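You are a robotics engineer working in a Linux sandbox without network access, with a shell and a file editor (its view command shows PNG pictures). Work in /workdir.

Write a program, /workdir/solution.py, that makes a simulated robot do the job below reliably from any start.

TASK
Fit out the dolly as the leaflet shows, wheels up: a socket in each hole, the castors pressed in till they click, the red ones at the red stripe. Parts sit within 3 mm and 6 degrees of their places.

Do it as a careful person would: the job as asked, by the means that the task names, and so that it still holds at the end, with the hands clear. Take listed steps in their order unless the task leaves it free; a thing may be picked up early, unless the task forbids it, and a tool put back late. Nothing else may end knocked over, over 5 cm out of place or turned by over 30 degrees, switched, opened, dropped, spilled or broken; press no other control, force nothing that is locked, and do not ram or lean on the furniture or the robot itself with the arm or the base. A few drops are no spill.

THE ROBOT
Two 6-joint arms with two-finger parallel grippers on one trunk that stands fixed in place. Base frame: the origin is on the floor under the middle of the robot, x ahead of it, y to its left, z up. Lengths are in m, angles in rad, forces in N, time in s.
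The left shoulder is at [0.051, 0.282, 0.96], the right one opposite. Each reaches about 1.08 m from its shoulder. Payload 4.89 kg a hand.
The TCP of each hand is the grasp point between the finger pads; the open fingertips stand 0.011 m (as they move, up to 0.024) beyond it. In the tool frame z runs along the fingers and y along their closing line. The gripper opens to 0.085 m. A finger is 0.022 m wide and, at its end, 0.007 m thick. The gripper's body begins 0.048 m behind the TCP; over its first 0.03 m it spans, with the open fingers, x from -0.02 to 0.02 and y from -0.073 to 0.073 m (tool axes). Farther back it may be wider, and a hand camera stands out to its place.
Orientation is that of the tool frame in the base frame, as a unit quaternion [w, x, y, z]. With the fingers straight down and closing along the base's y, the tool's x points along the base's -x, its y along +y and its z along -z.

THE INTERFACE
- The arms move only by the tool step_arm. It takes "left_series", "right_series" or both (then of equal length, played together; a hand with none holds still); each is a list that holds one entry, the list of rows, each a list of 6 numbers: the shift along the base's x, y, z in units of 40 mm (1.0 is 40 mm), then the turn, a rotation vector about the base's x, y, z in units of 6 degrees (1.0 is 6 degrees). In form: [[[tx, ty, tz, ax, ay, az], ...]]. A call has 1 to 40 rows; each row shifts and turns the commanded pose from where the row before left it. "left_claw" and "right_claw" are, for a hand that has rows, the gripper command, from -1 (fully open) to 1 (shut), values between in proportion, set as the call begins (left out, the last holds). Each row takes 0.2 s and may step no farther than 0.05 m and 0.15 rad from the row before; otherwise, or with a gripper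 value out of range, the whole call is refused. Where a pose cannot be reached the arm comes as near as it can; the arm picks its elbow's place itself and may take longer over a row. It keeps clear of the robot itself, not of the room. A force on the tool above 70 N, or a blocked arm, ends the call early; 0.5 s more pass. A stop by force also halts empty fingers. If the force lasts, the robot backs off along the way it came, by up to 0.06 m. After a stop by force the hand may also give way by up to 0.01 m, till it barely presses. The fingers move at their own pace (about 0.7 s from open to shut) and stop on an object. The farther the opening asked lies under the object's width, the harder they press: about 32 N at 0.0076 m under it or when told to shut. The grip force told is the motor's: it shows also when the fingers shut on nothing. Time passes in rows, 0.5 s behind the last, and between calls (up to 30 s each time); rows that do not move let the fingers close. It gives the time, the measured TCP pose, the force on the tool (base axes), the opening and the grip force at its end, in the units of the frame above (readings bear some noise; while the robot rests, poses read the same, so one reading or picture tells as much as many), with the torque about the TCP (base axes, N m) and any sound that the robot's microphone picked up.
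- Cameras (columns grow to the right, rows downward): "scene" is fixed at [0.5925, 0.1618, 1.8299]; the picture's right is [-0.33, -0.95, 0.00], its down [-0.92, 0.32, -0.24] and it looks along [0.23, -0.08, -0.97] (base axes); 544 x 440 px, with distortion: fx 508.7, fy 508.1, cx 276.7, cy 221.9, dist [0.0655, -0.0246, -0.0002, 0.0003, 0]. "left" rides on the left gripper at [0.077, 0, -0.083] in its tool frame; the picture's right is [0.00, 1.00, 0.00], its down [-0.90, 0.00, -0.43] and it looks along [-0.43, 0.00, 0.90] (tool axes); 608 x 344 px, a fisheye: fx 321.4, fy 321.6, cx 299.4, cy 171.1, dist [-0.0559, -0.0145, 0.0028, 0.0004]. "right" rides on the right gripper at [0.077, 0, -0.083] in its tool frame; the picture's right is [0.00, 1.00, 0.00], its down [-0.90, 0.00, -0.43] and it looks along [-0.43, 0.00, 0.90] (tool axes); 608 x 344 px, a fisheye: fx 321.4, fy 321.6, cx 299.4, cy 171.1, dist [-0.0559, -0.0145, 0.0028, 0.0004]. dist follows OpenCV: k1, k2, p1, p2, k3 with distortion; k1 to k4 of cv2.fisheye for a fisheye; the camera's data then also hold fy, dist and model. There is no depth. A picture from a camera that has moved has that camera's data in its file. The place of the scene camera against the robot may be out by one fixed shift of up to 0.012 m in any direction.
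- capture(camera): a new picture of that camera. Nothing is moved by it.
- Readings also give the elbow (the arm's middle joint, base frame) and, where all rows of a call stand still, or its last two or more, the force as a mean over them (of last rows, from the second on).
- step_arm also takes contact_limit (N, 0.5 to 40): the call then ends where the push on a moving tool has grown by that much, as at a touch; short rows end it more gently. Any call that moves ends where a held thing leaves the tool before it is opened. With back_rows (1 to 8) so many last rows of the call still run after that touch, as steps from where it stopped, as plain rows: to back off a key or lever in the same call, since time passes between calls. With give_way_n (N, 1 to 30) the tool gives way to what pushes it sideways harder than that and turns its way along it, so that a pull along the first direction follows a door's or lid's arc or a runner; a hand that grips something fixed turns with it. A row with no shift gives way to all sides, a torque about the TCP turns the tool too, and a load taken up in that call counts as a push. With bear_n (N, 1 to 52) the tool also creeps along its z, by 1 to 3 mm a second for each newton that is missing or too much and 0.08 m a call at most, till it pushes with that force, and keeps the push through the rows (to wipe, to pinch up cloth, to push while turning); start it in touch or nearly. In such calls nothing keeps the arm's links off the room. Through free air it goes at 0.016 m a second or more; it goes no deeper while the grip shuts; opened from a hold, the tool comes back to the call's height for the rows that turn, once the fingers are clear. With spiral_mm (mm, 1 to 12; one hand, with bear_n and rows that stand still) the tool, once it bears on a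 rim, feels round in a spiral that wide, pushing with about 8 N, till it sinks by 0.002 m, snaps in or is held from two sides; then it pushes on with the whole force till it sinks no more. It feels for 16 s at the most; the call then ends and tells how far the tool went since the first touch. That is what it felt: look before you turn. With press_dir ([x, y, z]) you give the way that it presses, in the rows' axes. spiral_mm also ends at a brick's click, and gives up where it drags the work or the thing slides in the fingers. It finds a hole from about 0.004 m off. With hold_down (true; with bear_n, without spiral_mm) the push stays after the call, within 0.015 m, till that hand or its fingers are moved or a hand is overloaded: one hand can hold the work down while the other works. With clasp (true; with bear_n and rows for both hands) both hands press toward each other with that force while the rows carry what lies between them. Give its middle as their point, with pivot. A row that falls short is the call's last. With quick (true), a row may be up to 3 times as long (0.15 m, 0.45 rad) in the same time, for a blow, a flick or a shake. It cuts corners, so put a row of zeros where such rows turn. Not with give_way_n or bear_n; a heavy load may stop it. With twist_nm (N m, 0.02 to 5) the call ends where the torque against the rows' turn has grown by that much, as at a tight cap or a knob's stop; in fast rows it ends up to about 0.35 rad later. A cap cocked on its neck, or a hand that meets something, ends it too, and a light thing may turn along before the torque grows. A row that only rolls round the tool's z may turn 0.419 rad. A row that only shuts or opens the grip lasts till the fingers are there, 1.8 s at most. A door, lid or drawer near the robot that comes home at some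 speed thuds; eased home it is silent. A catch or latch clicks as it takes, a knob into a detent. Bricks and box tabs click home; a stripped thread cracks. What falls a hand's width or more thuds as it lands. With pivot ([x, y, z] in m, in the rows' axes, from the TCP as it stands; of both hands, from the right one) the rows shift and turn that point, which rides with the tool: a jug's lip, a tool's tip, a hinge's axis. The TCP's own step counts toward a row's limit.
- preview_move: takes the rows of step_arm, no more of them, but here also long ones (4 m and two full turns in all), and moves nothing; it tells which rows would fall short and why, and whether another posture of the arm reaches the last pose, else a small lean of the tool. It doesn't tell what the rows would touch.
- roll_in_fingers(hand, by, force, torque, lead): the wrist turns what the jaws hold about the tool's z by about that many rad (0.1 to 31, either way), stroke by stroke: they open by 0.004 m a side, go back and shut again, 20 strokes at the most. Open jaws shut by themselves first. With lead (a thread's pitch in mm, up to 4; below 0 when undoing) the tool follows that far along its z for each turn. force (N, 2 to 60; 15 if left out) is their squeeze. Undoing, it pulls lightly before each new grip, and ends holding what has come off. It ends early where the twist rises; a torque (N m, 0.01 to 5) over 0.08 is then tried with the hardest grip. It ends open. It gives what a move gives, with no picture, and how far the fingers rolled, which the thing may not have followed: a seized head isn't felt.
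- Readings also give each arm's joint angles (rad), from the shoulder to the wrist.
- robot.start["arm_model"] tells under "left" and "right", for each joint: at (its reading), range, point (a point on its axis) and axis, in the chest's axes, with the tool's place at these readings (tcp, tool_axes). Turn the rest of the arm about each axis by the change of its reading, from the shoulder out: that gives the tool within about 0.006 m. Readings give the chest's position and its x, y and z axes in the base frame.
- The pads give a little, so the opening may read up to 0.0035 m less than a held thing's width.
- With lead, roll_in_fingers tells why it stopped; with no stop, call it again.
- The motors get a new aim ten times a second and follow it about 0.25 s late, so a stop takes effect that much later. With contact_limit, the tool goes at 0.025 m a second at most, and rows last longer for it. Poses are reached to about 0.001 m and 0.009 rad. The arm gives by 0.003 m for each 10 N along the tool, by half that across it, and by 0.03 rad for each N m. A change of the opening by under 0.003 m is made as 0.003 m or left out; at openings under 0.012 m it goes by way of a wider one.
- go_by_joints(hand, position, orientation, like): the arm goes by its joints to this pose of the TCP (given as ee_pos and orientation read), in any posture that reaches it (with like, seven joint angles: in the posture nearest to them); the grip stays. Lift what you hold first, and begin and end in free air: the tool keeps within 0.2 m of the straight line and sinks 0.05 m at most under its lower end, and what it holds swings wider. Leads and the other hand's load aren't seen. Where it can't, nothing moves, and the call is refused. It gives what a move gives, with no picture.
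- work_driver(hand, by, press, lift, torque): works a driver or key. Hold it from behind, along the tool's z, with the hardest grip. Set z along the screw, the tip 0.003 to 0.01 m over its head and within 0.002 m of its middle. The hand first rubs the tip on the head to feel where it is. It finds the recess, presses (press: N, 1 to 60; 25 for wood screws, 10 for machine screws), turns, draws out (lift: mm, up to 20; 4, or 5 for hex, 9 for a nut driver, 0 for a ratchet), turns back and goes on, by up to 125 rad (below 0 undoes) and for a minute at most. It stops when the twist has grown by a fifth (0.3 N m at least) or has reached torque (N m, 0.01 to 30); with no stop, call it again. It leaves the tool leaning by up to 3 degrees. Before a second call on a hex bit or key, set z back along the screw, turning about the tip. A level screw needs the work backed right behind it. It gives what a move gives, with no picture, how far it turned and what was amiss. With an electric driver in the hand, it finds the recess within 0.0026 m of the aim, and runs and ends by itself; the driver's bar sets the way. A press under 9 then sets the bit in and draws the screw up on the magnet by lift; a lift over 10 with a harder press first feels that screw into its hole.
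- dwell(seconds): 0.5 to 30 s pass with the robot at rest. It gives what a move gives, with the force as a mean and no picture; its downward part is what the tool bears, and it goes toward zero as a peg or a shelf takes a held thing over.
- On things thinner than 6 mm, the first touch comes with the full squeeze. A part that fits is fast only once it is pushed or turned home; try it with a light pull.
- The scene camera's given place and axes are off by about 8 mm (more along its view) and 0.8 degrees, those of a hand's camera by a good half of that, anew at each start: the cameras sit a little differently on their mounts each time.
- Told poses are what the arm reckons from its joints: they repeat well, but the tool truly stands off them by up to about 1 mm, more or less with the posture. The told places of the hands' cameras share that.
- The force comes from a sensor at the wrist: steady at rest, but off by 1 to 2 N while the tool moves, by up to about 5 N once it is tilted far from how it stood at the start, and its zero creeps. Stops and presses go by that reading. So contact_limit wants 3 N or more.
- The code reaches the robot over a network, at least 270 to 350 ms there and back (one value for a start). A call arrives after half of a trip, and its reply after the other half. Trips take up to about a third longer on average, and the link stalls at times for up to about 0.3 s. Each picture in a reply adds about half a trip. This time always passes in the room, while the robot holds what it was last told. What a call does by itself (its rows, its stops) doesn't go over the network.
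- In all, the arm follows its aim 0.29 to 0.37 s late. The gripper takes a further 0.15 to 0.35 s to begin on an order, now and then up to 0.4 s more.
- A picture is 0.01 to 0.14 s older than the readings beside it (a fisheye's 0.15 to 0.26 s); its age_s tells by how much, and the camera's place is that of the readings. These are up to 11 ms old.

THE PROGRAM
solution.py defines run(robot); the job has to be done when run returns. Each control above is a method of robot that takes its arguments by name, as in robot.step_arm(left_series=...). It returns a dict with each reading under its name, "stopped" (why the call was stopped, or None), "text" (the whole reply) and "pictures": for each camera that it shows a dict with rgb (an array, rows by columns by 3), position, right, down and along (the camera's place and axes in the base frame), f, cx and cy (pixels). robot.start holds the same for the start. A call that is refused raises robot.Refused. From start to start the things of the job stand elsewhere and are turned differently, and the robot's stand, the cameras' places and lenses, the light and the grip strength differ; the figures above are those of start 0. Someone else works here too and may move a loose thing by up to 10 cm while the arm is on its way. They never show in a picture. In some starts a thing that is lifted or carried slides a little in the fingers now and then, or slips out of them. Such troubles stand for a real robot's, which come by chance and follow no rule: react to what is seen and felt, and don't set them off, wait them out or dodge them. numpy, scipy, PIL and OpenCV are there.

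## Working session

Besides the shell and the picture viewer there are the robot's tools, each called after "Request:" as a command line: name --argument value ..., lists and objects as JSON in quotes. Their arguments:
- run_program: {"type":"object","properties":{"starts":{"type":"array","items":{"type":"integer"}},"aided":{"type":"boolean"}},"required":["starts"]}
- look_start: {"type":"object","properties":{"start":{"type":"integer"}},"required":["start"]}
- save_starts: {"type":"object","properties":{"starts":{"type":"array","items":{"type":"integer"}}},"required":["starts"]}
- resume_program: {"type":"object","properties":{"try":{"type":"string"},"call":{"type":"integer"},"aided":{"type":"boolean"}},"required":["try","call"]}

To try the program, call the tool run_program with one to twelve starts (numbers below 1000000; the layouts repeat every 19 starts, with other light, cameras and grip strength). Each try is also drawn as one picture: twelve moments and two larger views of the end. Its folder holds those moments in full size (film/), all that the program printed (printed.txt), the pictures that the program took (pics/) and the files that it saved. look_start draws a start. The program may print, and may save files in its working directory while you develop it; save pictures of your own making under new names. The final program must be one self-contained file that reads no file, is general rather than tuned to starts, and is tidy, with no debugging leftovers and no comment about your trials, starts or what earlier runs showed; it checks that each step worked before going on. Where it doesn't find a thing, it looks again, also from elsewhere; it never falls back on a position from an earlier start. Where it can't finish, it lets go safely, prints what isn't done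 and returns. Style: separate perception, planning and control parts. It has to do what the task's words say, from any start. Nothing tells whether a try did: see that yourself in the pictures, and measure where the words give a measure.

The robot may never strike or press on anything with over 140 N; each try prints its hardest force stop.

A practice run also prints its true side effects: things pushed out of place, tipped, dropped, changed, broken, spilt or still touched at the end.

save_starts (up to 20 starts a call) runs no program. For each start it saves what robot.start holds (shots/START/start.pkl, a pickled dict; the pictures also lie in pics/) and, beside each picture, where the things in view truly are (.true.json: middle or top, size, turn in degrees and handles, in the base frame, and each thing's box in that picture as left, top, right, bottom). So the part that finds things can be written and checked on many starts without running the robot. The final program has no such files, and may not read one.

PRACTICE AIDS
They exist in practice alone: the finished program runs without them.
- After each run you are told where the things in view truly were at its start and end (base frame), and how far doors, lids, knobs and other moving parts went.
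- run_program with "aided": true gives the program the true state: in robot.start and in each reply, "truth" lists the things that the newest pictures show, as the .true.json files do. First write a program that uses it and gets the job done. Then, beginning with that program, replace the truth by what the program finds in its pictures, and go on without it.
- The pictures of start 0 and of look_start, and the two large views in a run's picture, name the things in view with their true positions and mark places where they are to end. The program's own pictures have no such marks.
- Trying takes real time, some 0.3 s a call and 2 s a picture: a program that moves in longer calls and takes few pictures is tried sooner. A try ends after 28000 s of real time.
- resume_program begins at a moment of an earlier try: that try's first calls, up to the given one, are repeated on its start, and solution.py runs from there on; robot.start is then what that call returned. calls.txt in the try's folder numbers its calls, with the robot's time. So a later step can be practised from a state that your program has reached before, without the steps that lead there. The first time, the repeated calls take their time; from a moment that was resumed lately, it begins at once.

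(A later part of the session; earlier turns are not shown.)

```bash
cd /workdir; cat src/e_job.py
```

```text
# =====================================================================================
# The job
# =====================================================================================

class Setback(Exception):
    """A move did not go as planned. The job frees the hand, looks again and goes on."""


class Impasse(Exception):
    """With what is known of the bench, there is no next move."""


# Views as (how far out on the arm's own side, how far ahead, distance, lean, roll).
SURVEY = [(0.3, -0.02, 0.32, 0, 0), (0.3, 0, 0.31, 0, 90), (0.27, 0, 0.3, 20, 155),
          (0.28, 0, 0.31, 0, -90), (0.08, 0, 0.3, 15, 0)]
WIDER_SURVEY = [(0.45, -0.1, 0.3, 0, 45), (0.45, 0.08, 0.3, 15, -45), (0.4, 0, 0.33, 10, 135),
                (0.25, 0.13, 0.3, 20, 60), (0.15, 0.1, 0.3, 20, -60), (0.15, -0.12, 0.3, 0, 120)]
INSPECTION = [(0.1, 0, 0.27, 5, 0), (0.1, 0, 0.27, 15, 90), (0.08, 0, 0.27, 15, -110)]


@dataclass(eq=False)
class Step:
    """One part to be fitted: a kind, and which of that kind's places."""
    kind: Kind
    index: int
    clicked: bool = False


class Job:
    MOST_MOVES, MOST_IMPASSES = 70, 3

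    def __init__(self, robot):
        self.robot = robot
        self.arms = [Arm(robot, side) for side in ("left", "right")]
        self.scene = None
        self.steps = [Step(kind, index) for kind in KINDS for index in range(kind.count)]
        self.shunned = []  # poses of the tool at which a grasp has failed
        self.trouble_spot = None

    def do(self):
        self.find_everything()
        inspected, impasses = False, 0
        for _ in range(self.MOST_MOVES):
            self.heed_pops()
            step = next((step for step in self.steps if not self.is_done(step)), None)
            if step is None and inspected:
                return
            inspected = step is None
            try:
                self.inspect() if step is None else self.advance(step)
            except Setback as setback:
                print(f"Looking again: {setback}.")
                self.free_hand()
                self.look_again()
            except Impasse as impasse:
                impasses += 1
                if impasses > self.MOST_IMPASSES:
                    raise
                print(f"Searching the whole bench: {impasse}.")
                self.search_afresh()
        raise Impasse("too many attempts have failed")

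    def finish(self):
        """Leave the hands empty and clear, and tell what is not done."""
        if self.scene is not None:
            self.free_hand()
            self.rest()
        for step in self.steps:
            if self.scene is None or not self.is_done(step):
                print(f"Not done: {step.kind.name} {step.index + 1} of {step.kind.count}.")

    # What is done

    def place_of(self, step):
        return self.scene.places(step.kind)[step.index]

    def part_at(self, kind, place):
        """The part of that kind that stands in the hole of a place, if any."""
        return next((part for part in self.scene.parts if part.kind is kind
                     and Station(kind, place, in_hole=True).shares_hole_with(part.pose)), None)

    def is_done(self, step):
        place = self.place_of(step)
        part = self.part_at(step.kind, place)
        if part is None or length(part.pose[:3, 3] - place[:3, 3]) > 0.0025:
            return False
        if step.kind is SOCKET:
            return tilt(part.pose[:3, 2]) < 5 * DEGREE
        return step.clicked and length(turn_between(part.pose, place)) < 5.5 * DEGREE

    def heed_pops(self):
        """A pop tells that a castor near the hand has come out of its click."""
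        for place, step in product([place for arm in self.arms for place in arm.heard("pop")], self.steps):
            step.clicked &= bool(length(self.place_of(step)[:3, 3] - place) > 0.12)

    # Moving about

    def room(self, without=None):
        return Room(self.scene.board, [part for part in self.scene.parts if part is not without])

    def use(self, arm):
        """Only one arm is over the bench at a time."""
        if arm is not self.arm:
            self.rest()
            self.arm = arm

    def arms_in_turn(self):
        return sorted(self.arms, key=lambda arm: arm is not self.arm)

    def rest(self):
        if not self.travel(resting_pose(self.arm.chain)):
            self.arm.feel_to(shift(0.08 * Z) @ self.arm.pose)
            self.travel(resting_pose(self.arm.chain))

    def travel(self, goal, opening=None):
        """Take a free way to a pose; the opening, if given, is set before. True on arrival."""
        arm = self.arm
        if opening is None and arm.is_at(goal):
            return True
        path = find_path(arm.chain, self.room(), arm.pose, goal, max(arm.opening, opening or 0), arm.load)
        pace = {} if arm.load is None else {"stride": 0.025, "swing": 0.1}
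        return path is not None and arm.follow(path, opening=opening, **pace) and arm.is_at(goal)

    # Looking

    def look(self):
        """A view from where the hand is, which also tells how the arm's readings are off there."""
        view = self.scene.register(self.arm.view(), self.arm.load)
        self.arm.drift = view.told @ inverse(view.tool)
        return view

    def visit(self, arm, wishes):
        """Bring the arm's camera to each of the wished views that it can reach."""
        self.use(arm)
        for aside, ahead, *wish in wishes:
            target = spot(self.scene.board, np.array([-aside * arm.chain.sign, ahead, 0.01]))
            if any(self.travel(pose) for pose in viewpoints(arm.chain, self.room(), target, *wish)[:5]):
                if arm.opening < WIDE_OPEN - 0.005:
                    arm.grip(WIDE_OPEN)
                yield arm

    def find_everything(self):
        """Find the board from afar, measure it and the cameras from near by, and find the parts."""
        views = [View(Camera(picture), picture) for picture in self.robot.start["pictures"].values()]
        for nod in (0.3, 0.45, 0.6):
            for arm in self.arms:
                arm.go(resting_pose(arm.chain))
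            board, agreement = find_board(views)
            if agreement > 0.15:
                self.scene = Scene(board, board)
                views = [arm.view() for each in self.arms for arm in self.visit(each, SURVEY)]
                board, deck, support = calibrate(views, board, find_deck(views, board))
                if support > 0.5:
                    self.scene = Scene(board, deck)
                    self.scene.update(views)
                    return self.search(views, [WIDER_SURVEY])
                self.rest()
            self.scene, views = None, self.views_from_afar(nod)
        raise Impasse("the deck was not found")

    def views_from_afar(self, nod):
        """The fixed camera's view, and those of the raised hands, nodding toward the bench."""
        for arm in self.arms:
            arm.camera.mount = CAMERA_MOUNT
            arm.go(shift(0.06 * Z) @ resting_pose(arm.chain) @ turn(Y, -nod))
        picture = self.robot.capture(camera="scene")["pictures"]["scene"]
        return [View(Camera(picture), picture)] + [arm.view() for arm in self.arms]

    def search(self, views, surveys):
        """Go on looking, with either arm, until all the parts are found."""
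        for wishes, arm in product(surveys, self.arms_in_turn()):
            if len(self.scene.parts) < len(self.steps):
                views += [self.look() for _ in self.visit(arm, wishes)]
                self.scene.update(views)

    def look_again(self):
        """Look round the spot where things went wrong, and farther if a part is still missing."""
        x, y, _ = spot(inverse(self.scene.board), self.trouble_spot)
        wishes = [(-x * self.arm.chain.sign, y, 0.28, lean, roll)
                  for lean, roll in ((0, 0), (10, 100), (10, -100))]
        views = [self.look() for _ in self.visit(self.arm, wishes)]
        self.scene.update(views)
        self.search(views, [SURVEY, WIDER_SURVEY])

    def search_afresh(self):
        """Forget what is known of the loose parts, and find them anew."""
        views = [self.look() for arm in self.arms_in_turn() for _ in self.visit(arm, SURVEY + WIDER_SURVEY)]
        self.scene.parts = [part for part in self.scene.parts if part not in self.loose_parts()]
        self.shunned.clear()
        self.scene.update(views)

    def inspect(self):
        views = [self.look() for arm in self.arms_in_turn() for _ in self.visit(arm, INSPECTION)]
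        self.scene.update(views)
        self.search(views, [SURVEY, WIDER_SURVEY])

    # Choosing the next move

    def loose_parts(self):
        fitted = [self.part_at(step.kind, self.place_of(step)) for step in self.steps if self.is_done(step)]
        return [part for part in self.scene.parts if part not in fitted]

    def route(self, part, goals, stops):
        return Route([arm.chain for arm in self.arms], self.room(part), part, goals, stops, self.shunned)

    def resting_places(self, part):
        """Where a part may be put down on its way."""
        room, holes = self.room(part), moved(self.scene.board, CASTOR_RACK_HOLES)
        return standing_stations(part.kind, room, holes) + list(lying_stations(part.kind, room))

    def choose_route(self, step):
        """The best way to get on with a step: by way of its own hole alone, or of other stops."""
        kind, place = step.kind, self.place_of(step)
        goal = Station(kind, place, True, drop=0.011 * (kind is SOCKET), pressed=kind is not SOCKET)
        standing, loose = self.part_at(kind, place), self.loose_parts()
        wanted = [standing] if standing else [part for part in loose if part.kind is kind]
        parts = [part for part in wanted
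                 if not any(other is not part and hinders(other, kind, place) for other in loose)]
        for roundabout, good_enough in ((False, 4), (True, np.inf)):
            routes = []
            for part in parts:
                stops = standing_stations(kind, self.room(part), [place[:3, 3]])
                routes.append(self.route(part, [goal], stops + (self.resting_places(part) if roundabout else [])))
            routes = [route for route in routes if route.cost < good_enough]
            if routes:
                return min(routes, key=lambda route: route.cost + 5 * length(route.part.centre - place[:3, 3]))
        route = self.route_to_clear([place[:3, 3]] + [part.centre for part in wanted],
                                    [part for part in loose if part not in parts])
        if route is None:
            raise Impasse(f"a {kind.name} " + ("cannot be brought to its place" if wanted else "is not to be seen"))
        return route

    def route_to_clear(self, spots, parts):
        """A way to move off one of the parts that lies near one of the spots, if there is any."""
        for place, part in sorted(product(spots, parts), key=lambda pair: length(pair[0] - pair[1].centre)):
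            if length(part.centre - place) < 0.1:
                goals = [station for station in self.resting_places(part)
                         if all(length(station.pose[:3, 3] - other) > 0.115 for other in spots)]
                route = self.route(part, goals, []) if goals else None
                if route is not None and np.isfinite(route.cost):
                    return route
        return None

    # Handling a part

    def advance(self, step):
        """Bring a part one move nearer to the step's place."""
        step.clicked = False
        route = self.choose_route(step)
        self.use(self.arms[route.arm])
        self.arm.heard("snap")
        self.take(route)
        station = self.swivel(route)
        if station is None:
            self.lift(route)
            station = self.deliver(route)
        if station.pressed:
            seated = self.arm.drift @ station.pose @ inverse(self.arm.load.pose)
            step.clicked = self.arm.press_to_click(seated[2, 3])
        self.leave(station)

    def take(self, route):
        arm, part = self.arm, route.part
        self.trouble_spot = part.centre
        room, grasp = self.room(part), route.grasp
        opening = best_opening(room, part.pose @ grasp, route.width)
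        self.shunned.append(part.pose @ grasp)
        if not self.travel(part.pose @ grasp @ shift(-BACK_OFF * Z), opening):
            raise Setback(f"the hand did not get to the {part.kind.name}")
        tool = part.pose @ grasp
        if not self.scene.confirm(part, self.look()):
            self.scene.parts.remove(part)
            raise Setback(f"the {part.kind.name} is not where it was")
        tool = arm.drift @ same_grasp(part, tool, grasp)
        if not (arm.feel_to(tool @ shift(-0.04 * Z)) and arm.feel_to(tool, stride=0.004)):
            raise Setback(f"the fingers met something on their way round the {part.kind.name}")
        arm.grip(0)
        if abs(arm.opening - route.width) > 0.004:
            arm.grip(opening)
            raise Setback(f"the fingers did not shut on the {part.kind.name} as they should")
        self.shunned.pop()
        self.scene.parts.remove(part)
        arm.load = Part(part.kind, inverse(arm.pose) @ arm.drift @ part.pose)

    def check_load(self, route):
        """Make sure that the part is still held and, where the grasp lets it show, measure how."""
        arm = self.arm
        self.trouble_spot = arm.pose[:3, 3]
        arm.grip(0)
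        if not arm.holds:
            raise Setback(f"the {arm.load.kind.name} has left the fingers")
        if route.exact:
            pose = self.scene.find_held(arm.load, self.look())
            if pose is None:
                raise Setback(f"it does not show how the {arm.load.kind.name} is held")
            arm.load.pose = pose

    def lift(self, route):
        top = shift(LIFT * Z) @ self.arm.pose
        for _ in range(3):
            free = self.arm.feel_to(top, 12)
            self.check_load(route)
            if free:
                return
        raise Setback(f"the {self.arm.load.kind.name} does not come free")

    def swivel(self, route):
        """Turn a castor that stands in its socket toward its final direction, if the arm can.

        Gives the station that it has been turned to, or None.
        """
        arm, goal, room = self.arm, route.goals[0], self.room()
        if not (goal.pressed and goal.shares_hole_with(route.part.pose)):
            return None

        def way_to(station):
            wanted = arm.drift @ station.pose @ inverse(arm.load.pose)
            return swivel_path(arm.chain, room, arm.pose, wanted, spot(arm.drift, goal.pose[:3, 3]), arm.opening)

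        options = route.destinations(arm.chain, room, arm.load)
        station = next((station for cost, station, _ in options if goal.shares_hole_with(station.pose)
                        and (station is goal or cost < options[0][0] + 0.8) and way_to(station) is not None), None)
        for _ in range(3):
            path = None if station is None else way_to(station)
            if path is None:
                return None
            arm.follow(path, stride=0.01, swing=0.1)
            self.check_load(route)
            if abs(turn_between(arm.pose @ arm.load.pose, arm.drift @ station.pose)[2]) < 2 * DEGREE:
                return station
        raise Setback("the castor does not turn as it should")

    def hover_over_station(self, route):
        """Carry the part to just above the best station for it.

        Gives the station and the pose in which the part is to be let go there.
        """
        arm, kind = self.arm, self.arm.load.kind
        for _ in range(4):
            room = self.room()
            for _, station, tool in route.destinations(arm.chain, room, arm.load)[:6]:
                if find_path(arm.chain, room, arm.pose, station.hover @ tool, arm.opening, arm.load) is not None:
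                    break
            else:
                break
            pose = tool @ arm.load.pose
            arrived = self.travel(station.hover @ tool)
            self.check_load(route)
            if arrived and kind.discord(tool @ arm.load.pose, pose) < 0.004:
                return station, pose
        raise Setback(f"the {kind.name} cannot be put in as it is held")

    def deliver(self, route):
        """Carry the part to a station, and lower it there."""
        arm, kind = self.arm, self.arm.load.kind
        for _ in range(3):
            station, pose = self.hover_over_station(route)
            tool = arm.drift @ pose @ inverse(arm.load.pose)
            arm.feel_to(shift(-0.006 * Z) @ station.hover @ tool)
            if not station.in_hole:
                arm.feel_to(shift(-0.003 * Z) @ tool, 4, 0.0025)
                return station
            inside = tool[2, 3] + station.pose[2, 3] - pose[2, 3] + kind.shank - 0.008
            if arm.lower_into(tool[2, 3], inside):
                return station
            arm.feel_to(shift(((station.hover @ tool)[2, 3] - arm.height) * Z) @ arm.pose, 12)
            self.check_load(route)
        raise Setback(f"the {kind.name} does not go into its hole")

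    def let_go(self):
        """Open the fingers just enough, and draw them back."""
        arm = self.arm
        true_pose = inverse(arm.drift) @ arm.pose
        arm.grip(best_opening(self.room(), true_pose, arm.opening))
        arm.load = None
        arm.feel_to(arm.pose @ shift(-BACK_OFF * Z), 10)

    def leave(self, station):
        """Let go of the part at a station, and see that it stays there."""
        arm = self.arm
        pose = inverse(arm.drift) @ arm.pose @ arm.load.pose
        if station.in_hole:
            pose = frame(turn(Z, np.arctan2(pose[1, 0], pose[0, 0]))[:3, :3], station.pose[:3, 3])
        part = Part(arm.load.kind, pose)
        self.trouble_spot = part.centre
        self.let_go()
        self.scene.parts.append(part)
        if not station.in_hole:
            self.look_again()
        elif not self.scene.confirm(part, self.look()):
            self.scene.parts.remove(part)
            raise Setback(f"the {part.kind.name} does not show where it was left")

    def free_hand(self):
        """Put down whatever the hand still holds, as gently as may be, and draw back."""
        arm = self.arm
        if arm.holds:
            room = self.room()
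            for ground in free_spots(room):
                below = moved(arm.pose @ arm.load.pose, arm.load.kind.shape.skin)
                hover = shift(ground + 0.04 * Z - [*below.mean(0)[:2], below[:, 2].min()]) @ arm.pose
                if self.travel(hover):
                    break
            arm.feel_to(shift(-0.15 * Z) @ arm.pose, 4, 0.004)
            self.trouble_spot = arm.pose[:3, 3]
            self.let_go()
        elif arm.height < self.scene.board[2, 3] + 0.11:
            arm.feel_to(arm.pose @ shift(-0.05 * Z), 10)
        arm.load = None


def run(robot):
    job = Job(robot)
    try:
        job.do()
    except Impasse as reason:
        print(f"Stopping: {reason}.")
    job.finish()
```

```bash
cd /workdir; sed -n 1,330p src/b_perception.py
```

```text
# =====================================================================================
# Perception
# =====================================================================================

class Camera:
    """A lens and, for a hand's camera, its best known place on the tool."""

    def __init__(self, picture):
        self.focal = np.array([picture["f"], picture["fy"]], np.float32)
        self.middle = np.array([picture["cx"], picture["cy"]], np.float32)
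        self.size = np.array(picture["rgb"].shape[1::-1])
        self.fisheye = picture["model"] == "fisheye"
        self.bend = [float(k) for k in picture["dist"]]
        self.mount = CAMERA_MOUNT
        self.mat_hue = np.zeros(3, np.float32)

    def spread(self, angle):
        """How far from the middle, in focal lengths, a ray at that angle to the axis lands."""
        k = self.bend
        if self.fisheye:
            square = angle * angle
            return angle * (1 + square * (k[0] + square * (k[1] + square * (k[2] + square * k[3]))))
        square = np.tan(angle) ** 2
        return np.tan(angle) * (1 + square * (k[0] + square * (k[1] + square * k[4])))

    def pixels(self, points):
        aside = np.hypot(points[..., 0], points[..., 1]) + 1e-9
        angle = np.minimum(np.arctan2(aside, points[..., 2]), 1.4 if self.fisheye else 0.8)
        return points[..., :2] * (self.spread(angle) / aside)[..., None] * self.focal + self.middle

    def covers(self, pixels, margin):
        return ((pixels > margin) & (pixels < self.size - 1 - margin)).all(-1)

    @cached_property
    def rays(self):
        """The direction of every pixel of the picture at half size, row after row."""
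        rows, columns = np.indices(self.size[::-1] // 2).reshape(2, -1)
        flat = (2 * np.c_[columns, rows] + 0.5 - self.middle) / self.focal
        angles = np.linspace(0, 1.4, 700)
        angle = np.interp(length(flat), self.spread(angles), angles)
        return np.c_[unit(flat) * np.sin(angle)[:, None], np.cos(angle)]


def sample(image, pixels):
    """An image's values between its pixels; zero outside."""
    pixels = pixels.astype(np.float32).reshape(-1, pixels.shape[-2], 2)
    strips = [cv2.remap(image, pixels[first:first + 30000], None, cv2.INTER_LINEAR)
              for first in range(0, len(pixels), 30000)]
    return np.concatenate(strips)


class View:
    """A picture with the pose of the tool that carried its camera: as told, and as found."""

    def __init__(self, camera, picture, tool_place=None, opening=WIDE_OPEN):
        u, _, vt = np.linalg.svd(np.array([picture[axis] for axis in ("right", "down", "along")]).T)
        self.told = frame(u @ vt, picture["position"]) @ inverse(CAMERA_MOUNT)
        if tool_place is not None:
            self.told[:3, 3] = tool_place
        self.camera, self.tool, self.millimetres = camera, self.told, round(opening * 1000)
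        self.rgb = picture["rgb"]

    @property
    def pose(self):
        return self.tool @ self.camera.mount

    @cached_property
    def tones(self):
        return cv2.GaussianBlur(np.sqrt(self.rgb.astype(np.float32) / 255), (0, 0), 0.6)

    @cached_property
    def greenness(self):
        """1 on the mat, -1 on other things."""
        red, green, blue = cv2.split(cv2.GaussianBlur(self.rgb.astype(np.float32), (0, 0), 0.8) + 6)
        return np.clip((green / np.maximum(red, blue) - 1.08) / 0.07, -1, 1)

    @cached_property
    def grain(self):
        """The direction across the edges near each pixel, as a doubled angle's cosine and sine."""
        dx, dy = (cv2.Sobel(self.tones, cv2.CV_32F, *order) / 8 for order in ((1, 0), (0, 1)))
        doubled = np.dstack([(dx * dx - dy * dy).sum(-1), (2 * dx * dy).sum(-1)])
        return cv2.GaussianBlur(doubled / (length(doubled)[..., None] + 0.02 ** 2), (0, 0), 1.8)

    @cached_property
    def hues(self):
        """At half size, the logarithms of red to green, of blue to green, and of green."""
        small = cv2.resize(self.rgb.astype(np.float32), None, fx=0.5, fy=0.5,
                           interpolation=cv2.INTER_AREA)
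        red, green, blue = cv2.split(np.log(small + 6))
        return np.dstack([red - green, blue - green, green])

    def pixels(self, points):
        return self.camera.pixels(moved(inverse(self.pose), points))

    def shown_edges(self, shape, pose, screens):
        """Indices of the shape's edge points in this picture; screens are (shape, pose) pairs."""
        eye = self.pose[:3, 3]
        shown = shape.outline(spot(inverse(pose), eye))
        shown = shown[self.camera.covers(self.pixels(moved(pose, shape.edge_points[shown])), 7)]
        if shape is not pad_shape(self.millimetres):
            screens = [*screens, (finger_shape(self.millimetres), self.tool)]
        for screen, screen_pose in screens:
            if screen is not shape or not np.allclose(screen_pose, pose, atol=0.02):
                back = inverse(screen_pose)
                shown = shown[~screen.hides(spot(back, eye),
                                            moved(back @ pose, shape.edge_points[shown]))]
        return shown

    def match_edges(self, points, tangents, reach, image):
        """Look across each edge (in the camera's frame) for the picture's edge within `reach`.

        Gives the directions across, the distances in pixels, and how clear each edge is (0 to 1).
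        """
        pixels = self.camera.pixels(points)
        along = unit(self.camera.pixels(points + 1e-4 * tangents) - pixels)
        across = along[:, ::-1] * (-1, 1)
        steps = np.arange(-reach - 1, reach + 1.1, 0.5)
        tracks = pixels[:, None] + steps[:, None] * across[:, None]
        profile = np.mean([sample(image, tracks + k * along[:, None]) for k in (-1, 0, 1)], 0)
        slope = length((profile[:, 2:] - profile[:, :-2]).reshape(len(points), len(steps) - 2, -1))
        peak = (slope[:, 1:-1] >= slope[:, 2:]) & (slope[:, 1:-1] > slope[:, :-2])
        merit = peak * np.minimum(slope[:, 1:-1], 0.08) * np.exp(-(steps[2:-2] / reach) ** 2)
        best, every = merit.argmax(1), np.arange(len(points))
        before, top, after = (slope[every, best + k] for k in range(3))
        between = 0.25 * (before - after) / np.minimum(before - 2 * top + after, -1e-9)
        clearness = np.clip((top - 0.012) / 0.04, 0, 1) * peak.any(1)
        return across, steps[2:-2][best] + np.clip(between, -0.5, 0.5), clearness


def fit_edges(targets, arrange, spread, reaches, screens=(), green_only=False):
    """Find the numbers, expected within `spread` of zero, that lay the shapes on their edges.

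    Targets are (view, shape) pairs; arrange(numbers) gives each shape's pose in its camera's frame.
    Returns the numbers and, per target, the count of edge points shown and of those borne out.
    """
    spread = np.maximum(spread, 1e-7)
    numbers = np.zeros(len(spread))
    for reach in reaches:
        poses = arrange(numbers)
        rates = np.array([arrange(numbers + 1e-6 * step) - poses
                          for step in np.eye(len(spread))])[:, :, :3] / 1e-6
        rows, misses, weights = [np.zeros((0, len(spread)))], [[]], [[]]
        counts = np.zeros(len(targets), int)
        for k, ((view, shape), pose) in enumerate(zip(targets, poses)):
            shown = view.shown_edges(shape, view.pose @ pose, screens)
            counts[k] = len(shown)
            if not len(shown):
                continue
            points = moved(pose, shape.edge_points[shown])
            image = view.greenness / 10 if green_only else view.tones
            across, miss, clearness = view.match_edges(
                points, shape.edge_tangents[shown] @ pose[:3, :3].T, reach, image)
            drifts = view.camera.pixels(points + 1e-5 * np.eye(3)[:, None])
            pull = ((drifts - view.camera.pixels(points)) * across).sum(-1).T / 1e-5
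            levers = pull[:, :, None] * np.c_[shape.edge_points[shown], np.ones(len(shown))][:, None]
            rows.append(levers.reshape(-1, 12) @ rates[:, k].reshape(-1, 12).T)
            misses.append(miss)
            weights.append(clearness)
        rows, misses, weights = map(np.concatenate, (rows, misses, weights))
        step = np.zeros(len(spread))
        for _ in range(8):
            trust = weights / (1 + (3 * (misses - rows @ step) / reach) ** 2) ** 2
            normal = rows.T @ (rows * trust[:, None]) + np.diag(spread ** -2.0)
            step = np.linalg.solve(normal, rows.T @ (trust * misses) - numbers / spread ** 2)
        numbers = numbers + step
    support = np.sqrt(weights) * np.exp(-(misses - rows @ step) ** 2)
    owner = np.repeat(np.arange(len(targets)), counts)
    return numbers, counts, np.bincount(owner, support, len(targets))


def climb(score, poses, spread, rounds, centre=np.zeros(3), brood=24):
    """Random hill climbing of many poses at once. Rounds are (size of step, poses kept)."""
    for scale, kept in rounds:
        steps = RANDOM.normal(size=(len(poses), brood, 6)) * spread * scale
        steps *= np.linspace(0, 1.3, brood)[:, None]
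        tried = poses[:, None] @ twist(steps, centre)
        marks = score(tried.reshape(-1, 4, 4), scale).reshape(len(poses), brood)
        order = np.argsort(-marks.max(1))[:kept]
        poses, marks = tried[order, marks[order].argmax(1)], marks[order].max(1)
    return poses, marks


def find_board(views):
    """The board's rough pose from where the pictures are green, and how well they agree."""
    grid = np.array(list(product(np.arange(-0.465, 0.47, 0.015), np.arange(-0.205, 0.21, 0.015))))
    reach, colour = Shape(BOARD.solids + DECK.solids).cast(
        np.c_[grid, np.ones(len(grid))], np.broadcast_to(-Z, (len(grid), 3)))
    points = np.c_[grid, np.where(np.isfinite(reach), 1 - reach, 0)].astype(np.float32)
    signs = np.where(np.isfinite(reach) & (colour == GREEN), 1.0, -1.0)

    def score(poses, scale):
        chosen = slice(None, None, 5 if scale > 0.3 else 1)
        total = 0
        for view in views:
            local = moved((inverse(view.pose) @ poses).astype(np.float32), points[chosen])
            image = cv2.GaussianBlur(view.greenness, (0, 0), 1 + 8 * scale)
            total = total + sample(image, view.camera.pixels(local)) @ signs[chosen]
        return total / len(signs[chosen]) / len(views)

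    guesses = np.array(list(product(np.arange(0.6, 1.11, 0.1), np.arange(-0.3, 0.31, 0.1),
                                    (0.65, 0.75, 0.85), np.array([-120, -90, -60]) * DEGREE)))
    poses = shift(guesses[:, :3]) @ turn(Z, guesses[:, 3])
    poses = poses[np.argsort(-score(poses, 1))[:30]]
    rounds = [(1, 20), (1, 14), (0.7, 10), (0.5, 8), (0.35, 4), (0.25, 3), (0.15, 2)]
    rounds += [(0.1, 1), (0.07, 1), (0.05, 1), (0.03, 1)]
    poses, marks = climb(score, poses, np.array([0.04, 0.04, 0.04, 0, 0, 0.12]), rounds)
    return poses[0], marks[0]


def find_deck(views, board):
    """The deck's pose in its stops: the way round that puts the stripe where red shows."""
    def redness(pose):
        points = moved(pose, np.linspace(*(STRIPE_BLOCK.mean(0) + np.outer((-1, 1), 0.04 * Y)), 9))
        tones = np.concatenate([sample(view.tones, view.pixels(points))[0] for view in views])
        return (tones[:, 0] + tones[:, 2] - 2 * tones[:, 1]).sum()
    return max([board, board @ turn(Z, np.pi)], key=redness)


TOOL_SPREAD = np.array([0.0006] * 3 + [0.0012] * 3)
DECK_SPREAD = np.array([0.0007, 0.0007, 0, 0, 0, 0.005])


def calibrate(views, board, deck):
    """Measure the board, the deck and the cameras' mounts together, and correct the views.

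    Returns the two poses and the share of their edges that the pictures bear out.
    """
    cameras = list(dict.fromkeys(view.camera for view in views))
    stages = [(True, (14, 10, 6), 0.02), (False, (5, 3), 0.005), (False, (5, 3, 2, 2), 0.002)]
    for stage, (green_only, reaches, doubt) in enumerate(stages):
        with_pads = stage == len(stages) - 1

        def unpack(numbers):
            steps = twist(numbers.reshape(-1, 6))
            mounts = {camera: camera.mount @ step for camera, step in zip(cameras, steps[2:])}
            tools = [view.told @ step for view, step in zip(views, steps[2 + len(cameras):])]
            return board @ steps[0], board @ steps[0] @ inverse(board) @ deck @ steps[1], mounts, tools

        def arrange(numbers):
            new_board, new_deck, mounts, tools = unpack(numbers)
            back = inverse(np.array([mounts[view.camera] for view in views]))
            seen = back @ inverse(np.array(tools))
            return np.concatenate([seen @ new_board, seen @ new_deck] + [back] * with_pads)

        targets = [(view, shape) for shape in (BOARD, DECK) for view in views]
        targets += [(view, pad_shape(view.millimetres)) for view in views] * with_pads
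        spread = np.concatenate([doubt * np.array([1, 1, 1, 0, 0, 2]), DECK_SPREAD * with_pads]
                                + [np.full(6, min(doubt, 0.006))] * len(cameras)
                                + [TOOL_SPREAD] * len(views))
        numbers, shown, borne = fit_edges(targets, arrange, spread, reaches,
                                          [(BOARD, board), (DECK, deck)], green_only)
        board, deck, mounts, tools = unpack(numbers)
        for camera in cameras:
            camera.mount = mounts[camera]
    for view, tool in zip(views, tools):
        view.tool = tool
    for camera in cameras:
        camera.mat_hue = np.median(np.concatenate(
            [view.hues[view.greenness[::2, ::2] > 0.9] for view in views if view.camera is camera]), 0)
    return board, deck, borne[:2 * len(views)].sum() / max(shown[:2 * len(views)].sum(), 1)


# How each colour looks beside the mat: blobs of (share, middle, spread) in the terms of View.hues.
LOOKS = {
    GREEN: [(0.8, (0, 0, 0), (0.025, 0.025, 0.15)), (0.2, (0.02, 0, -0.4), (0.04, 0.04, 0.35))],
    WOOD: [(0.7, (0.42, -0.2, 0.3), (0.035, 0.06, 0.17)), (0.3, (0.4, -0.2, -0.3), (0.05, 0.09, 0.35))],
    RED: [(0.7, (1.17, 0.05, -0.65), (0.2, 0.08, 0.4)), (0.3, (1.2, 0.03, -1.6), (0.22, 0.1, 0.4))],
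    GREY: [(0.7, (0.21, 0.17, 0.18), (0.025, 0.03, 0.17)), (0.3, (0.21, 0.12, -0.25), (0.05, 0.06, 0.35))],
    DARK: [(1, (0.24, 0.14, -0.5), (0.04, 0.04, 0.28))],
    STEEL: [(0.7, (0.22, 0.14, 0.35), (0.03, 0.04, 0.28)), (0.3, (0.24, 0.02, -0.2), (0.11, 0.11, 0.45))],
    WHITE: [(0.6, (0.22, 0.1, 0.72), (0.03, 0.03, 0.11)), (0.4, (0.23, 0.09, 0.3), (0.04, 0.05, 0.3))],
    HOLE: [(0.5, (0.22, 0.1, -0.2), (0.04, 0.05, 0.4)), (0.5, (0.33, -0.2, -0.8), (0.17, 0.22, 0.45))],
    BENCH: [(0.9, (0.21, 0.13, 0.49), (0.02, 0.025, 0.07)), (0.1, (0.2, 0.13, 0.2), (0.025, 0.03, 0.2))],
    UNKNOWN: [(0.7, (0.23, 0.1, 0.5), (0.05, 0.08, 0.25)), (0.3, (0.35, 0, -0.3), (0.25, 0.2, 0.7))]}


class Evidence:
    """For one view, how much better each colour explains a pixel than the things known so far."""

    def __init__(self, view, screens):
        self.view = view
        self.to_camera = inverse(view.pose)
        self.depth = np.full(view.hues.shape[:2], np.inf, np.float32)
        self.expected = np.full(view.hues.shape[:2], UNKNOWN)
        for shape, pose in screens:
            self.draw(shape, pose)
        self.draw(finger_shape(view.millimetres), view.tool)
        self.depth[view.hues[..., 2] < np.log(9)] = 0
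        hues = self.evenly_lit(view.hues - view.camera.mat_hue)
        self.fits = np.log(1.5 + np.array([
            sum(share / np.prod(spread) * np.exp(-0.5 * (((hues - middle) / spread) ** 2).sum(-1))
                for share, middle, spread in LOOKS[colour]) / 16 for colour in sorted(LOOKS)],
            np.float32))
        self.weigh()

    def draw(self, shape, pose):
        back = inverse(pose) @ self.view.pose
        reach, colour = shape.cast(back[:3, 3], self.view.camera.rays @ back[:3, :3].T)
        nearer = reach < self.depth.ravel()
        self.depth.ravel()[nearer], self.expected.ravel()[nearer] = reach[nearer], colour[nearer]

    def evenly_lit(self, hues):
        """Take out broad light and shade, as the mat, the wood and the bench show them."""
        usual = np.array([LOOKS[colour][0][1] for colour in sorted(LOOKS)], np.float32)
        bare = np.isin(self.expected, (GREEN, WOOD, BENCH))
        excess, light = hues - usual[self.expected], 0
        for tolerance in ((0.1, 0.1, 0.6), (0.06, 0.06, 0.2)):
            trust = bare * np.exp(-0.5 * (((excess - light) / tolerance) ** 2).sum(-1))
            sums = np.dstack([excess * trust[..., None], trust]).astype(np.float32)
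            sums = cv2.GaussianBlur(sums, (0, 0), 14)
            light = sums[..., :3] / (sums[..., 3:] + 0.03)
        return hues - light

    def weigh(self):
        known = np.take_along_axis(self.fits, self.expected[None], 0)
        self.sharp = np.clip(self.fits - known, -2.5, 2.5) / 2.5
        self.sharp[:, self.depth == 0] = 0
        self.soft = np.array([cv2.GaussianBlur(layer, (0, 0), 1.3) for layer in self.sharp])

    def explain(self, part):
        self.draw(part.kind.shape, part.pose)
        self.weigh()

    def look_up(self, points):
        """Row and column of points in the camera's frame, and whether they could show there."""
        pixels = self.view.camera.pixels(points)
        inside = self.view.camera.covers(pixels, 1)
        column, row = np.moveaxis(((pixels + 0.5) / 2 * inside[..., None]).astype(np.int32), -1, 0)
```

```bash
cd /workdir; sed -n 330,620p src/b_perception.py
```

```text
        column, row = np.moveaxis(((pixels + 0.5) / 2 * inside[..., None]).astype(np.int32), -1, 0)
        return row, column, inside & (length(points) < self.depth[row, column] + 0.002)

    def rate(self, shape, poses, count, sharp):
        """The evidence over the shape's image at each pose, and the area that could show."""
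        points, colours, areas = shape.sights
        local = (self.to_camera @ poses).astype(np.float32)
        toward_eye = -(spot(local, shape.middle)[:, None] @ local[:, :3, :3])[:, 0]
        sight = (toward_eye @ shape.SIGHT_DIRECTIONS.T).argmax(1)
        row, column, shows = self.look_up(moved(local, points[sight, :count]))
        layers = self.sharp if sharp else self.soft
        evidence = layers[colours[sight, :count], row, column] * shows
        return evidence.mean(1) * areas[sight], shows.mean(1) * areas[sight]


NEAR_ENOUGH = 0.47


def likely_spots(kind, evidences, board):
    """Places over the bench where several views show the kind's colour, the likeliest first."""
    grid = np.stack(np.meshgrid(np.arange(-0.58, 0.56, 0.008), np.arange(-0.2, 0.23, 0.008),
                                np.arange(0, 0.09, 0.008)), -1).reshape(-1, 3)
    grid = moved(board, grid).astype(np.float32)
    total, seen = np.zeros(len(grid)), np.zeros(len(grid))
    for evidence in evidences:
        colours = [kind.mark] if kind is SOCKET else [kind.mark, DARK]
        shown = np.maximum(evidence.sharp[colours], 0)
        shown = shown[0] + (0.5 * shown[-1] if kind is GREY_CASTOR else 0)
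        middle, round_about = (cv2.GaussianBlur(shown, (0, 0), (3.5 if kind is SOCKET else 6) * size)
                               for size in (1, 3))
        shown = np.maximum(middle - round_about, 0)
        points = moved(evidence.to_camera.astype(np.float32), grid)
        row, column, shows = evidence.look_up(points)
        shows &= length(points) < NEAR_ENOUGH
        total += shows * np.sqrt(shown[row, column])
        seen += shows
    merit = total / (seen + 0.7) * (seen >= 2)
    while merit.max() > 0.13:
        place = grid[merit.argmax()]
        merit[length((grid - place) * (1, 1, 0.5)) < 0.025] = 0
        yield place


@dataclass
class Reading:
    """A part's pose, and how well the edges and the colours bear it out (0 to 1)."""
    pose: np.ndarray
    edges: float
    colours: float
    merit: float

    def shows(self, kind):
        return (self.edges > kind.least_support and self.colours > 0.1
                and self.edges + self.colours > (1.1 if kind is SOCKET else 0.72))


FREE_SPREAD = np.array([0.003] * 3 + [0.12] * 3)
UPRIGHT_SPREAD = np.array([0.003] * 3 + [0.002, 0.002, 0.12])
SEATED_SPREAD = np.array([0.0002] * 3 + [0.002, 0.002, 0.12])
HELD_SPREAD = np.array([0.0004, 0.0002, 0.0004, 0.005, 0.02, 0.005])
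SLID_SPREAD = np.array([0.002, 0.0003, 0.002, 0.03, 0.06, 0.03])
SEARCH_SPREAD = np.array([0.005] * 3 + [0.25] * 3)
SEARCH_ROUNDS = [(1, 90), (0.8, 60), (0.6, 45), (0.45, 32), (0.35, 24), (0.25, 18), (0.18, 12)]


def measure(kind, pose, views, screens, spread=FREE_SPREAD, axes=np.eye(4), reaches=(5, 3, 2)):
    """Fit a part to its edges; the spread is meant along the given axes of the part's frame.

    Gives its pose and, per view, the count of edge points shown and of those borne out.
    """
    def arrange(step):
        return pose @ axes @ twist(step, spot(inverse(axes), kind.centre)) @ inverse(axes)

    back = inverse(np.array([view.pose for view in views]))
    numbers, shown, borne = fit_edges([(view, kind.shape) for view in views],
                                      lambda step: back @ arrange(step), spread, reaches, screens)
    return arrange(numbers), shown, borne


def read(kind, pose, evidences, screens, **options):
    """Measure a part near the given pose, and judge the result."""
    pose, shown, borne = measure(kind, pose, [e.view for e in evidences], screens, **options)
    evidence, area = np.sum([e.rate(kind.shape, pose[None], None, True) for e in evidences], 0)[:, 0]
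    return Reading(pose, borne.sum() / max(shown.sum(), 30), evidence / max(area, 1e-4),
                   borne.sum() * 1.5e-6 + evidence - 0.2 * area)


def best_by_colour(kind, poses, evidences, spread, count):
    """Improve the poses until the colours agree with them; gives the best few that differ."""
    def score(tried, scale):
        points, sharp = (40, False) if scale > 0.4 else (120, scale < 0.2)
        return sum(evidence.rate(kind.shape, tried, points, sharp)[0] for evidence in evidences)

    poses = poses[np.argsort(-score(poses, 1))[:len(poses) // 20]]
    poses, best = climb(score, poses, spread, SEARCH_ROUNDS, kind.centre)[0], []
    while len(poses) and len(best) < count:
        best.append(poses[0])
        poses = poses[kind.discord(poses, poses[0]) > 0.005]
    return best


def slid_poses(load, view, count):
    """The poses to which a held part may have slid on the pads that best suit the picture's edges."""
    shape, options = load.kind.shape, []
    slides = np.array(list(product(np.arange(-0.018, 0.019, 0.0015), [0], np.arange(-0.018, 0.019, 0.0015))))
    for angle in np.arange(-48, 49, 4) * DEGREE:
        pose = twist(np.r_[0, 0, 0, angle * Y], load.centre) @ load.pose
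        shown = view.shown_edges(shape, view.tool @ pose, [])
        if len(shown) > 10:
            to_camera = inverse(view.camera.mount) @ shift(slides) @ pose
            points = shape.edge_points[shown]
            pixels = view.camera.pixels(moved(to_camera, points))
            along = view.camera.pixels(moved(to_camera, points + 1e-4 * shape.edge_tangents[shown])) - pixels
            x, y = np.moveaxis(unit(along), -1, 0)
            marks = (sample(view.grain, pixels) * np.stack([y * y - x * x, -2 * x * y], -1)).sum((1, 2))
            options.append((marks.max() / (len(shown) + 30), shift(slides[marks.argmax()]) @ pose))
    return [view.tool @ pose for _, pose in sorted(options, key=lambda option: -option[0])[:count]]


def views_of(place, views):
    return [view for view in views if length(view.pose[:3, 3] - place) < NEAR_ENOUGH
            and view.camera.covers(view.pixels(place[None]), 0)[0]]


class Scene:
    """What is known of the bench: the board, the deck and the parts, all from the pictures."""

    def __init__(self, board, deck):
        self.board, self.deck, self.parts = board, deck, []

    def screens(self, without=None):
        return ([(BENCH_TOP, self.board), (BOARD, self.board), (DECK, self.deck)]
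                + [(part.kind.shape, part.pose) for part in self.parts if part is not without])

    def missing(self, kind):
        return kind.count - sum(part.kind is kind for part in self.parts)

    def places(self, kind):
        """The finished poses of that kind of part, the far ones first."""
        holes = DECK_HOLES + (kind is not SOCKET) * FLANGE_HEIGHT * Z
        ends = {SOCKET: holes[:, 0] != 0, GREY_CASTOR: holes[:, 0] < 0, RED_CASTOR: holes[:, 0] > 0}
        poses = self.deck @ shift(holes[ends[kind]])
        return poses[np.argsort(-np.round((inverse(self.board) @ poses)[:, 1, 3], 1), kind="stable")]

    def seats(self, kind):
        """Where the origin of that kind of part lies when it stands in a hole."""
        if kind is SOCKET:
            return moved(self.deck, DECK_HOLES)
        return np.r_[moved(self.board, CASTOR_RACK_HOLES),
                     moved(self.deck, DECK_HOLES + FLANGE_HEIGHT * Z)]

    def register(self, view, load=None):
        """Correct the tool's pose in a view by the board and the deck; `load` is what it holds."""
        def arrange(numbers):
            return inverse(view.told @ twist(numbers) @ view.camera.mount) @ poses

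        poses = np.array([self.board, self.deck])
        held = [] if load is None else [(load.kind.shape, view.told @ load.pose)]
        numbers = fit_edges([(view, BOARD), (view, DECK)], arrange, TOOL_SPREAD, (4, 3, 2),
                            self.screens() + held)[0]
        view.tool = view.told @ twist(numbers)
        return view

    def is_covered(self, socket):
        top = spot(socket.pose, FLANGE_HEIGHT * Z)
        return any(length(part.pose[:3, 3] - top) < 0.004 for part in self.parts)

    def measure(self, part):
        """Fit a part to its views. One that is all but upright or in a hole is taken to be so."""
        kind, screens = part.kind, self.screens(without=part)
        fits = [measure(kind, part.pose, part.views, screens)]
        pose, seats = fits[0][0], self.seats(kind)
        if abs(pose[2, 2]) > np.cos(10 * DEGREE):
            upright = turn(np.cross(pose[:3, 2], Z) * np.sign(pose[2, 2])) @ pose
            upright[:3, 3] += spot(pose, kind.centre) - spot(upright, kind.centre)
            seat, spread = seats[length(seats - upright[:3, 3]).argmin()], UPRIGHT_SPREAD
            if length(seat - upright[:3, 3]) < 0.005:
                upright[:3, 3], spread = seat, SEATED_SPREAD
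            fits.append(measure(kind, upright, part.views, screens, spread))
        part.pose = fits[-1 if fits[-1][2].sum() > 0.78 * fits[0][2].sum() else 0][0]

    def could_rest(self, kind, pose):
        """Whether a part at that pose neither lies inside the fixed things nor floats."""
        points = moved(inverse(self.board) @ pose, kind.shape.skin)
        gaps = box_gaps(points, FIXED_BLOCKS).min(0)
        gaps[length(points[:, None, :2] - HOLES[:, :2]).min(1) < 0.01] = 0
        return -0.003 < gaps.min() < 0.012

    def read_spot(self, kind, place, evidences):
        """The pose of that kind of part, lying any way, that best explains the views of a place."""
        def scattered(turns):
            places = place + RANDOM.normal(size=(len(turns), 3)) * 0.004
            return shift(places) @ turns @ shift(-kind.centre)

        def best_of(poses, known=()):
            readings = [*known, *(read(kind, pose, evidences, self.screens()) for pose in poses)]
            return max(readings, key=lambda reading: (self.could_rest(kind, reading.pose), reading.merit))

        any_way = scattered(frame(Rotation.random(3000, random_state=RANDOM).as_matrix()))
        upright = scattered(turn(Z, np.linspace(0, 2 * np.pi, 400)))
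        best = best_of(best_by_colour(kind, any_way, evidences, SEARCH_SPREAD, 4) + best_by_colour(
            kind, upright, evidences, SEARCH_SPREAD * (1, 1, 1, 0, 0, 1), 2))
        if kind is not SOCKET and 0.3 < best.edges < 0.62:
            poses = [best.pose @ shift(kind.centre) @ turn(Z, flip) @ turn(Y, angle * DEGREE)
                     @ shift(-kind.centre) for flip in (0, np.pi) for angle in range(0, 360, 8)]
            best = best_of([pose for pose in poses if self.could_rest(kind, pose)], [best])
        return best

    def is_still_there(self, part, views, spread):
        """Whether the views show the part's edges at its pose."""
        pose, shown, borne = measure(part.kind, part.pose, views, self.screens(without=part), spread,
                                     reaches=(6, 3, 2))
        TRACE("still " + part.kind.name, part.kind.discord(pose, part.pose) * 1000, borne.sum() / (shown.sum() + 5))
        return (part.kind.discord(pose, part.pose) < 0.005
                and borne.sum() > part.kind.least_support * (shown.sum() + 5))

    def confirm(self, part, view):
        """Whether a new view shows the part where it was; if so, it helps to measure it."""
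        if not self.is_still_there(part, [view], FREE_SPREAD / 6):
            return False
        part.views.append(view)
        self.measure(part)
        return True

    def review(self, views):
        """Measure anew the known parts that the views should show, and forget those that are gone."""
        for part in sorted(self.parts, key=lambda part: part.kind is SOCKET):
            near, screens = views_of(part.centre, views), self.screens(without=part)
            shown = sum(len(view.shown_edges(part.kind.shape, part.pose, screens)) for view in near)
            if len(near) < 2 or shown < 4000 * part.kind.shape.radius or self.is_covered(part):
                continue
            if self.is_still_there(part, near, FREE_SPREAD):
                part.views = near
                self.measure(part)
            else:
                self.parts.remove(part)

    def update(self, views):
        """Review the known parts, and look for the others where their colours show."""
        self.review(views)
        if not any(self.missing(kind) for kind in KINDS):
            return
        evidences = [Evidence(view, self.screens()) for view in views]
        for kind in reversed(KINDS):
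            self.add_covered_sockets()
            barren = []
            while self.missing(kind) > 0 and len(barren) < 6:
                place = next((place for place in likely_spots(kind, evidences, self.board)
                              if all(length(place - other) > 0.02 for other in barren)), None)
                if place is None:
                    break
                near = views_of(place, views)
                reading = self.read_spot(kind, place, [each for each in evidences if each.view in near])
                TRACE(kind.name, spot(inverse(self.board), place), [reading.edges, reading.colours])
                if not (reading.shows(kind) and self.could_rest(kind, reading.pose)):
                    barren.append(place)
                    continue
                part = Part(kind, reading.pose, views_of(spot(reading.pose, kind.centre), views))
                self.measure(part)
                self.parts.append(part)
                for evidence in evidences:
                    evidence.explain(part)

    def add_covered_sockets(self):
        """A castor that stands at a flange's height over the deck has a socket under it."""
        for socket in (Part(SOCKET, place) for place in self.places(SOCKET)):
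            if self.is_covered(socket) and all(length(part.centre - socket.centre) > 0.01
                                               for part in self.parts):
                self.parts.append(socket)

    def find_held(self, load, view):
        """The pose in the tool's frame of the part between the fingers, or None if it is unclear."""
        def fit(pose, spread):
            axes = frame((inverse(pose) @ view.tool)[:3, :3])
            pose, shown, borne = measure(load.kind, pose, [view], [], spread, axes, (7, 4, 3, 2))
            return borne.sum() / (shown.sum() + 15), pose

        expected = view.tool @ load.pose
        support, pose = fit(expected, HELD_SPREAD)
        TRACE("held", load.kind.discord(pose, expected) * 1000, support)
        if support < 0.5 or load.kind.discord(pose, expected) > 0.0015:
            fits = [fit(start, SLID_SPREAD) for start in [pose] + slid_poses(load, view, 5)]
            best = max(fits, key=lambda option: option[0])
            if best[0] > support + 0.05:
                support, pose = best
            TRACE("slid", load.kind.discord(pose, expected) * 1000, [f[0] for f in fits])
        return inverse(view.tool) @ pose if support > 0.42 else None


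def TRACE(*a): pass
```

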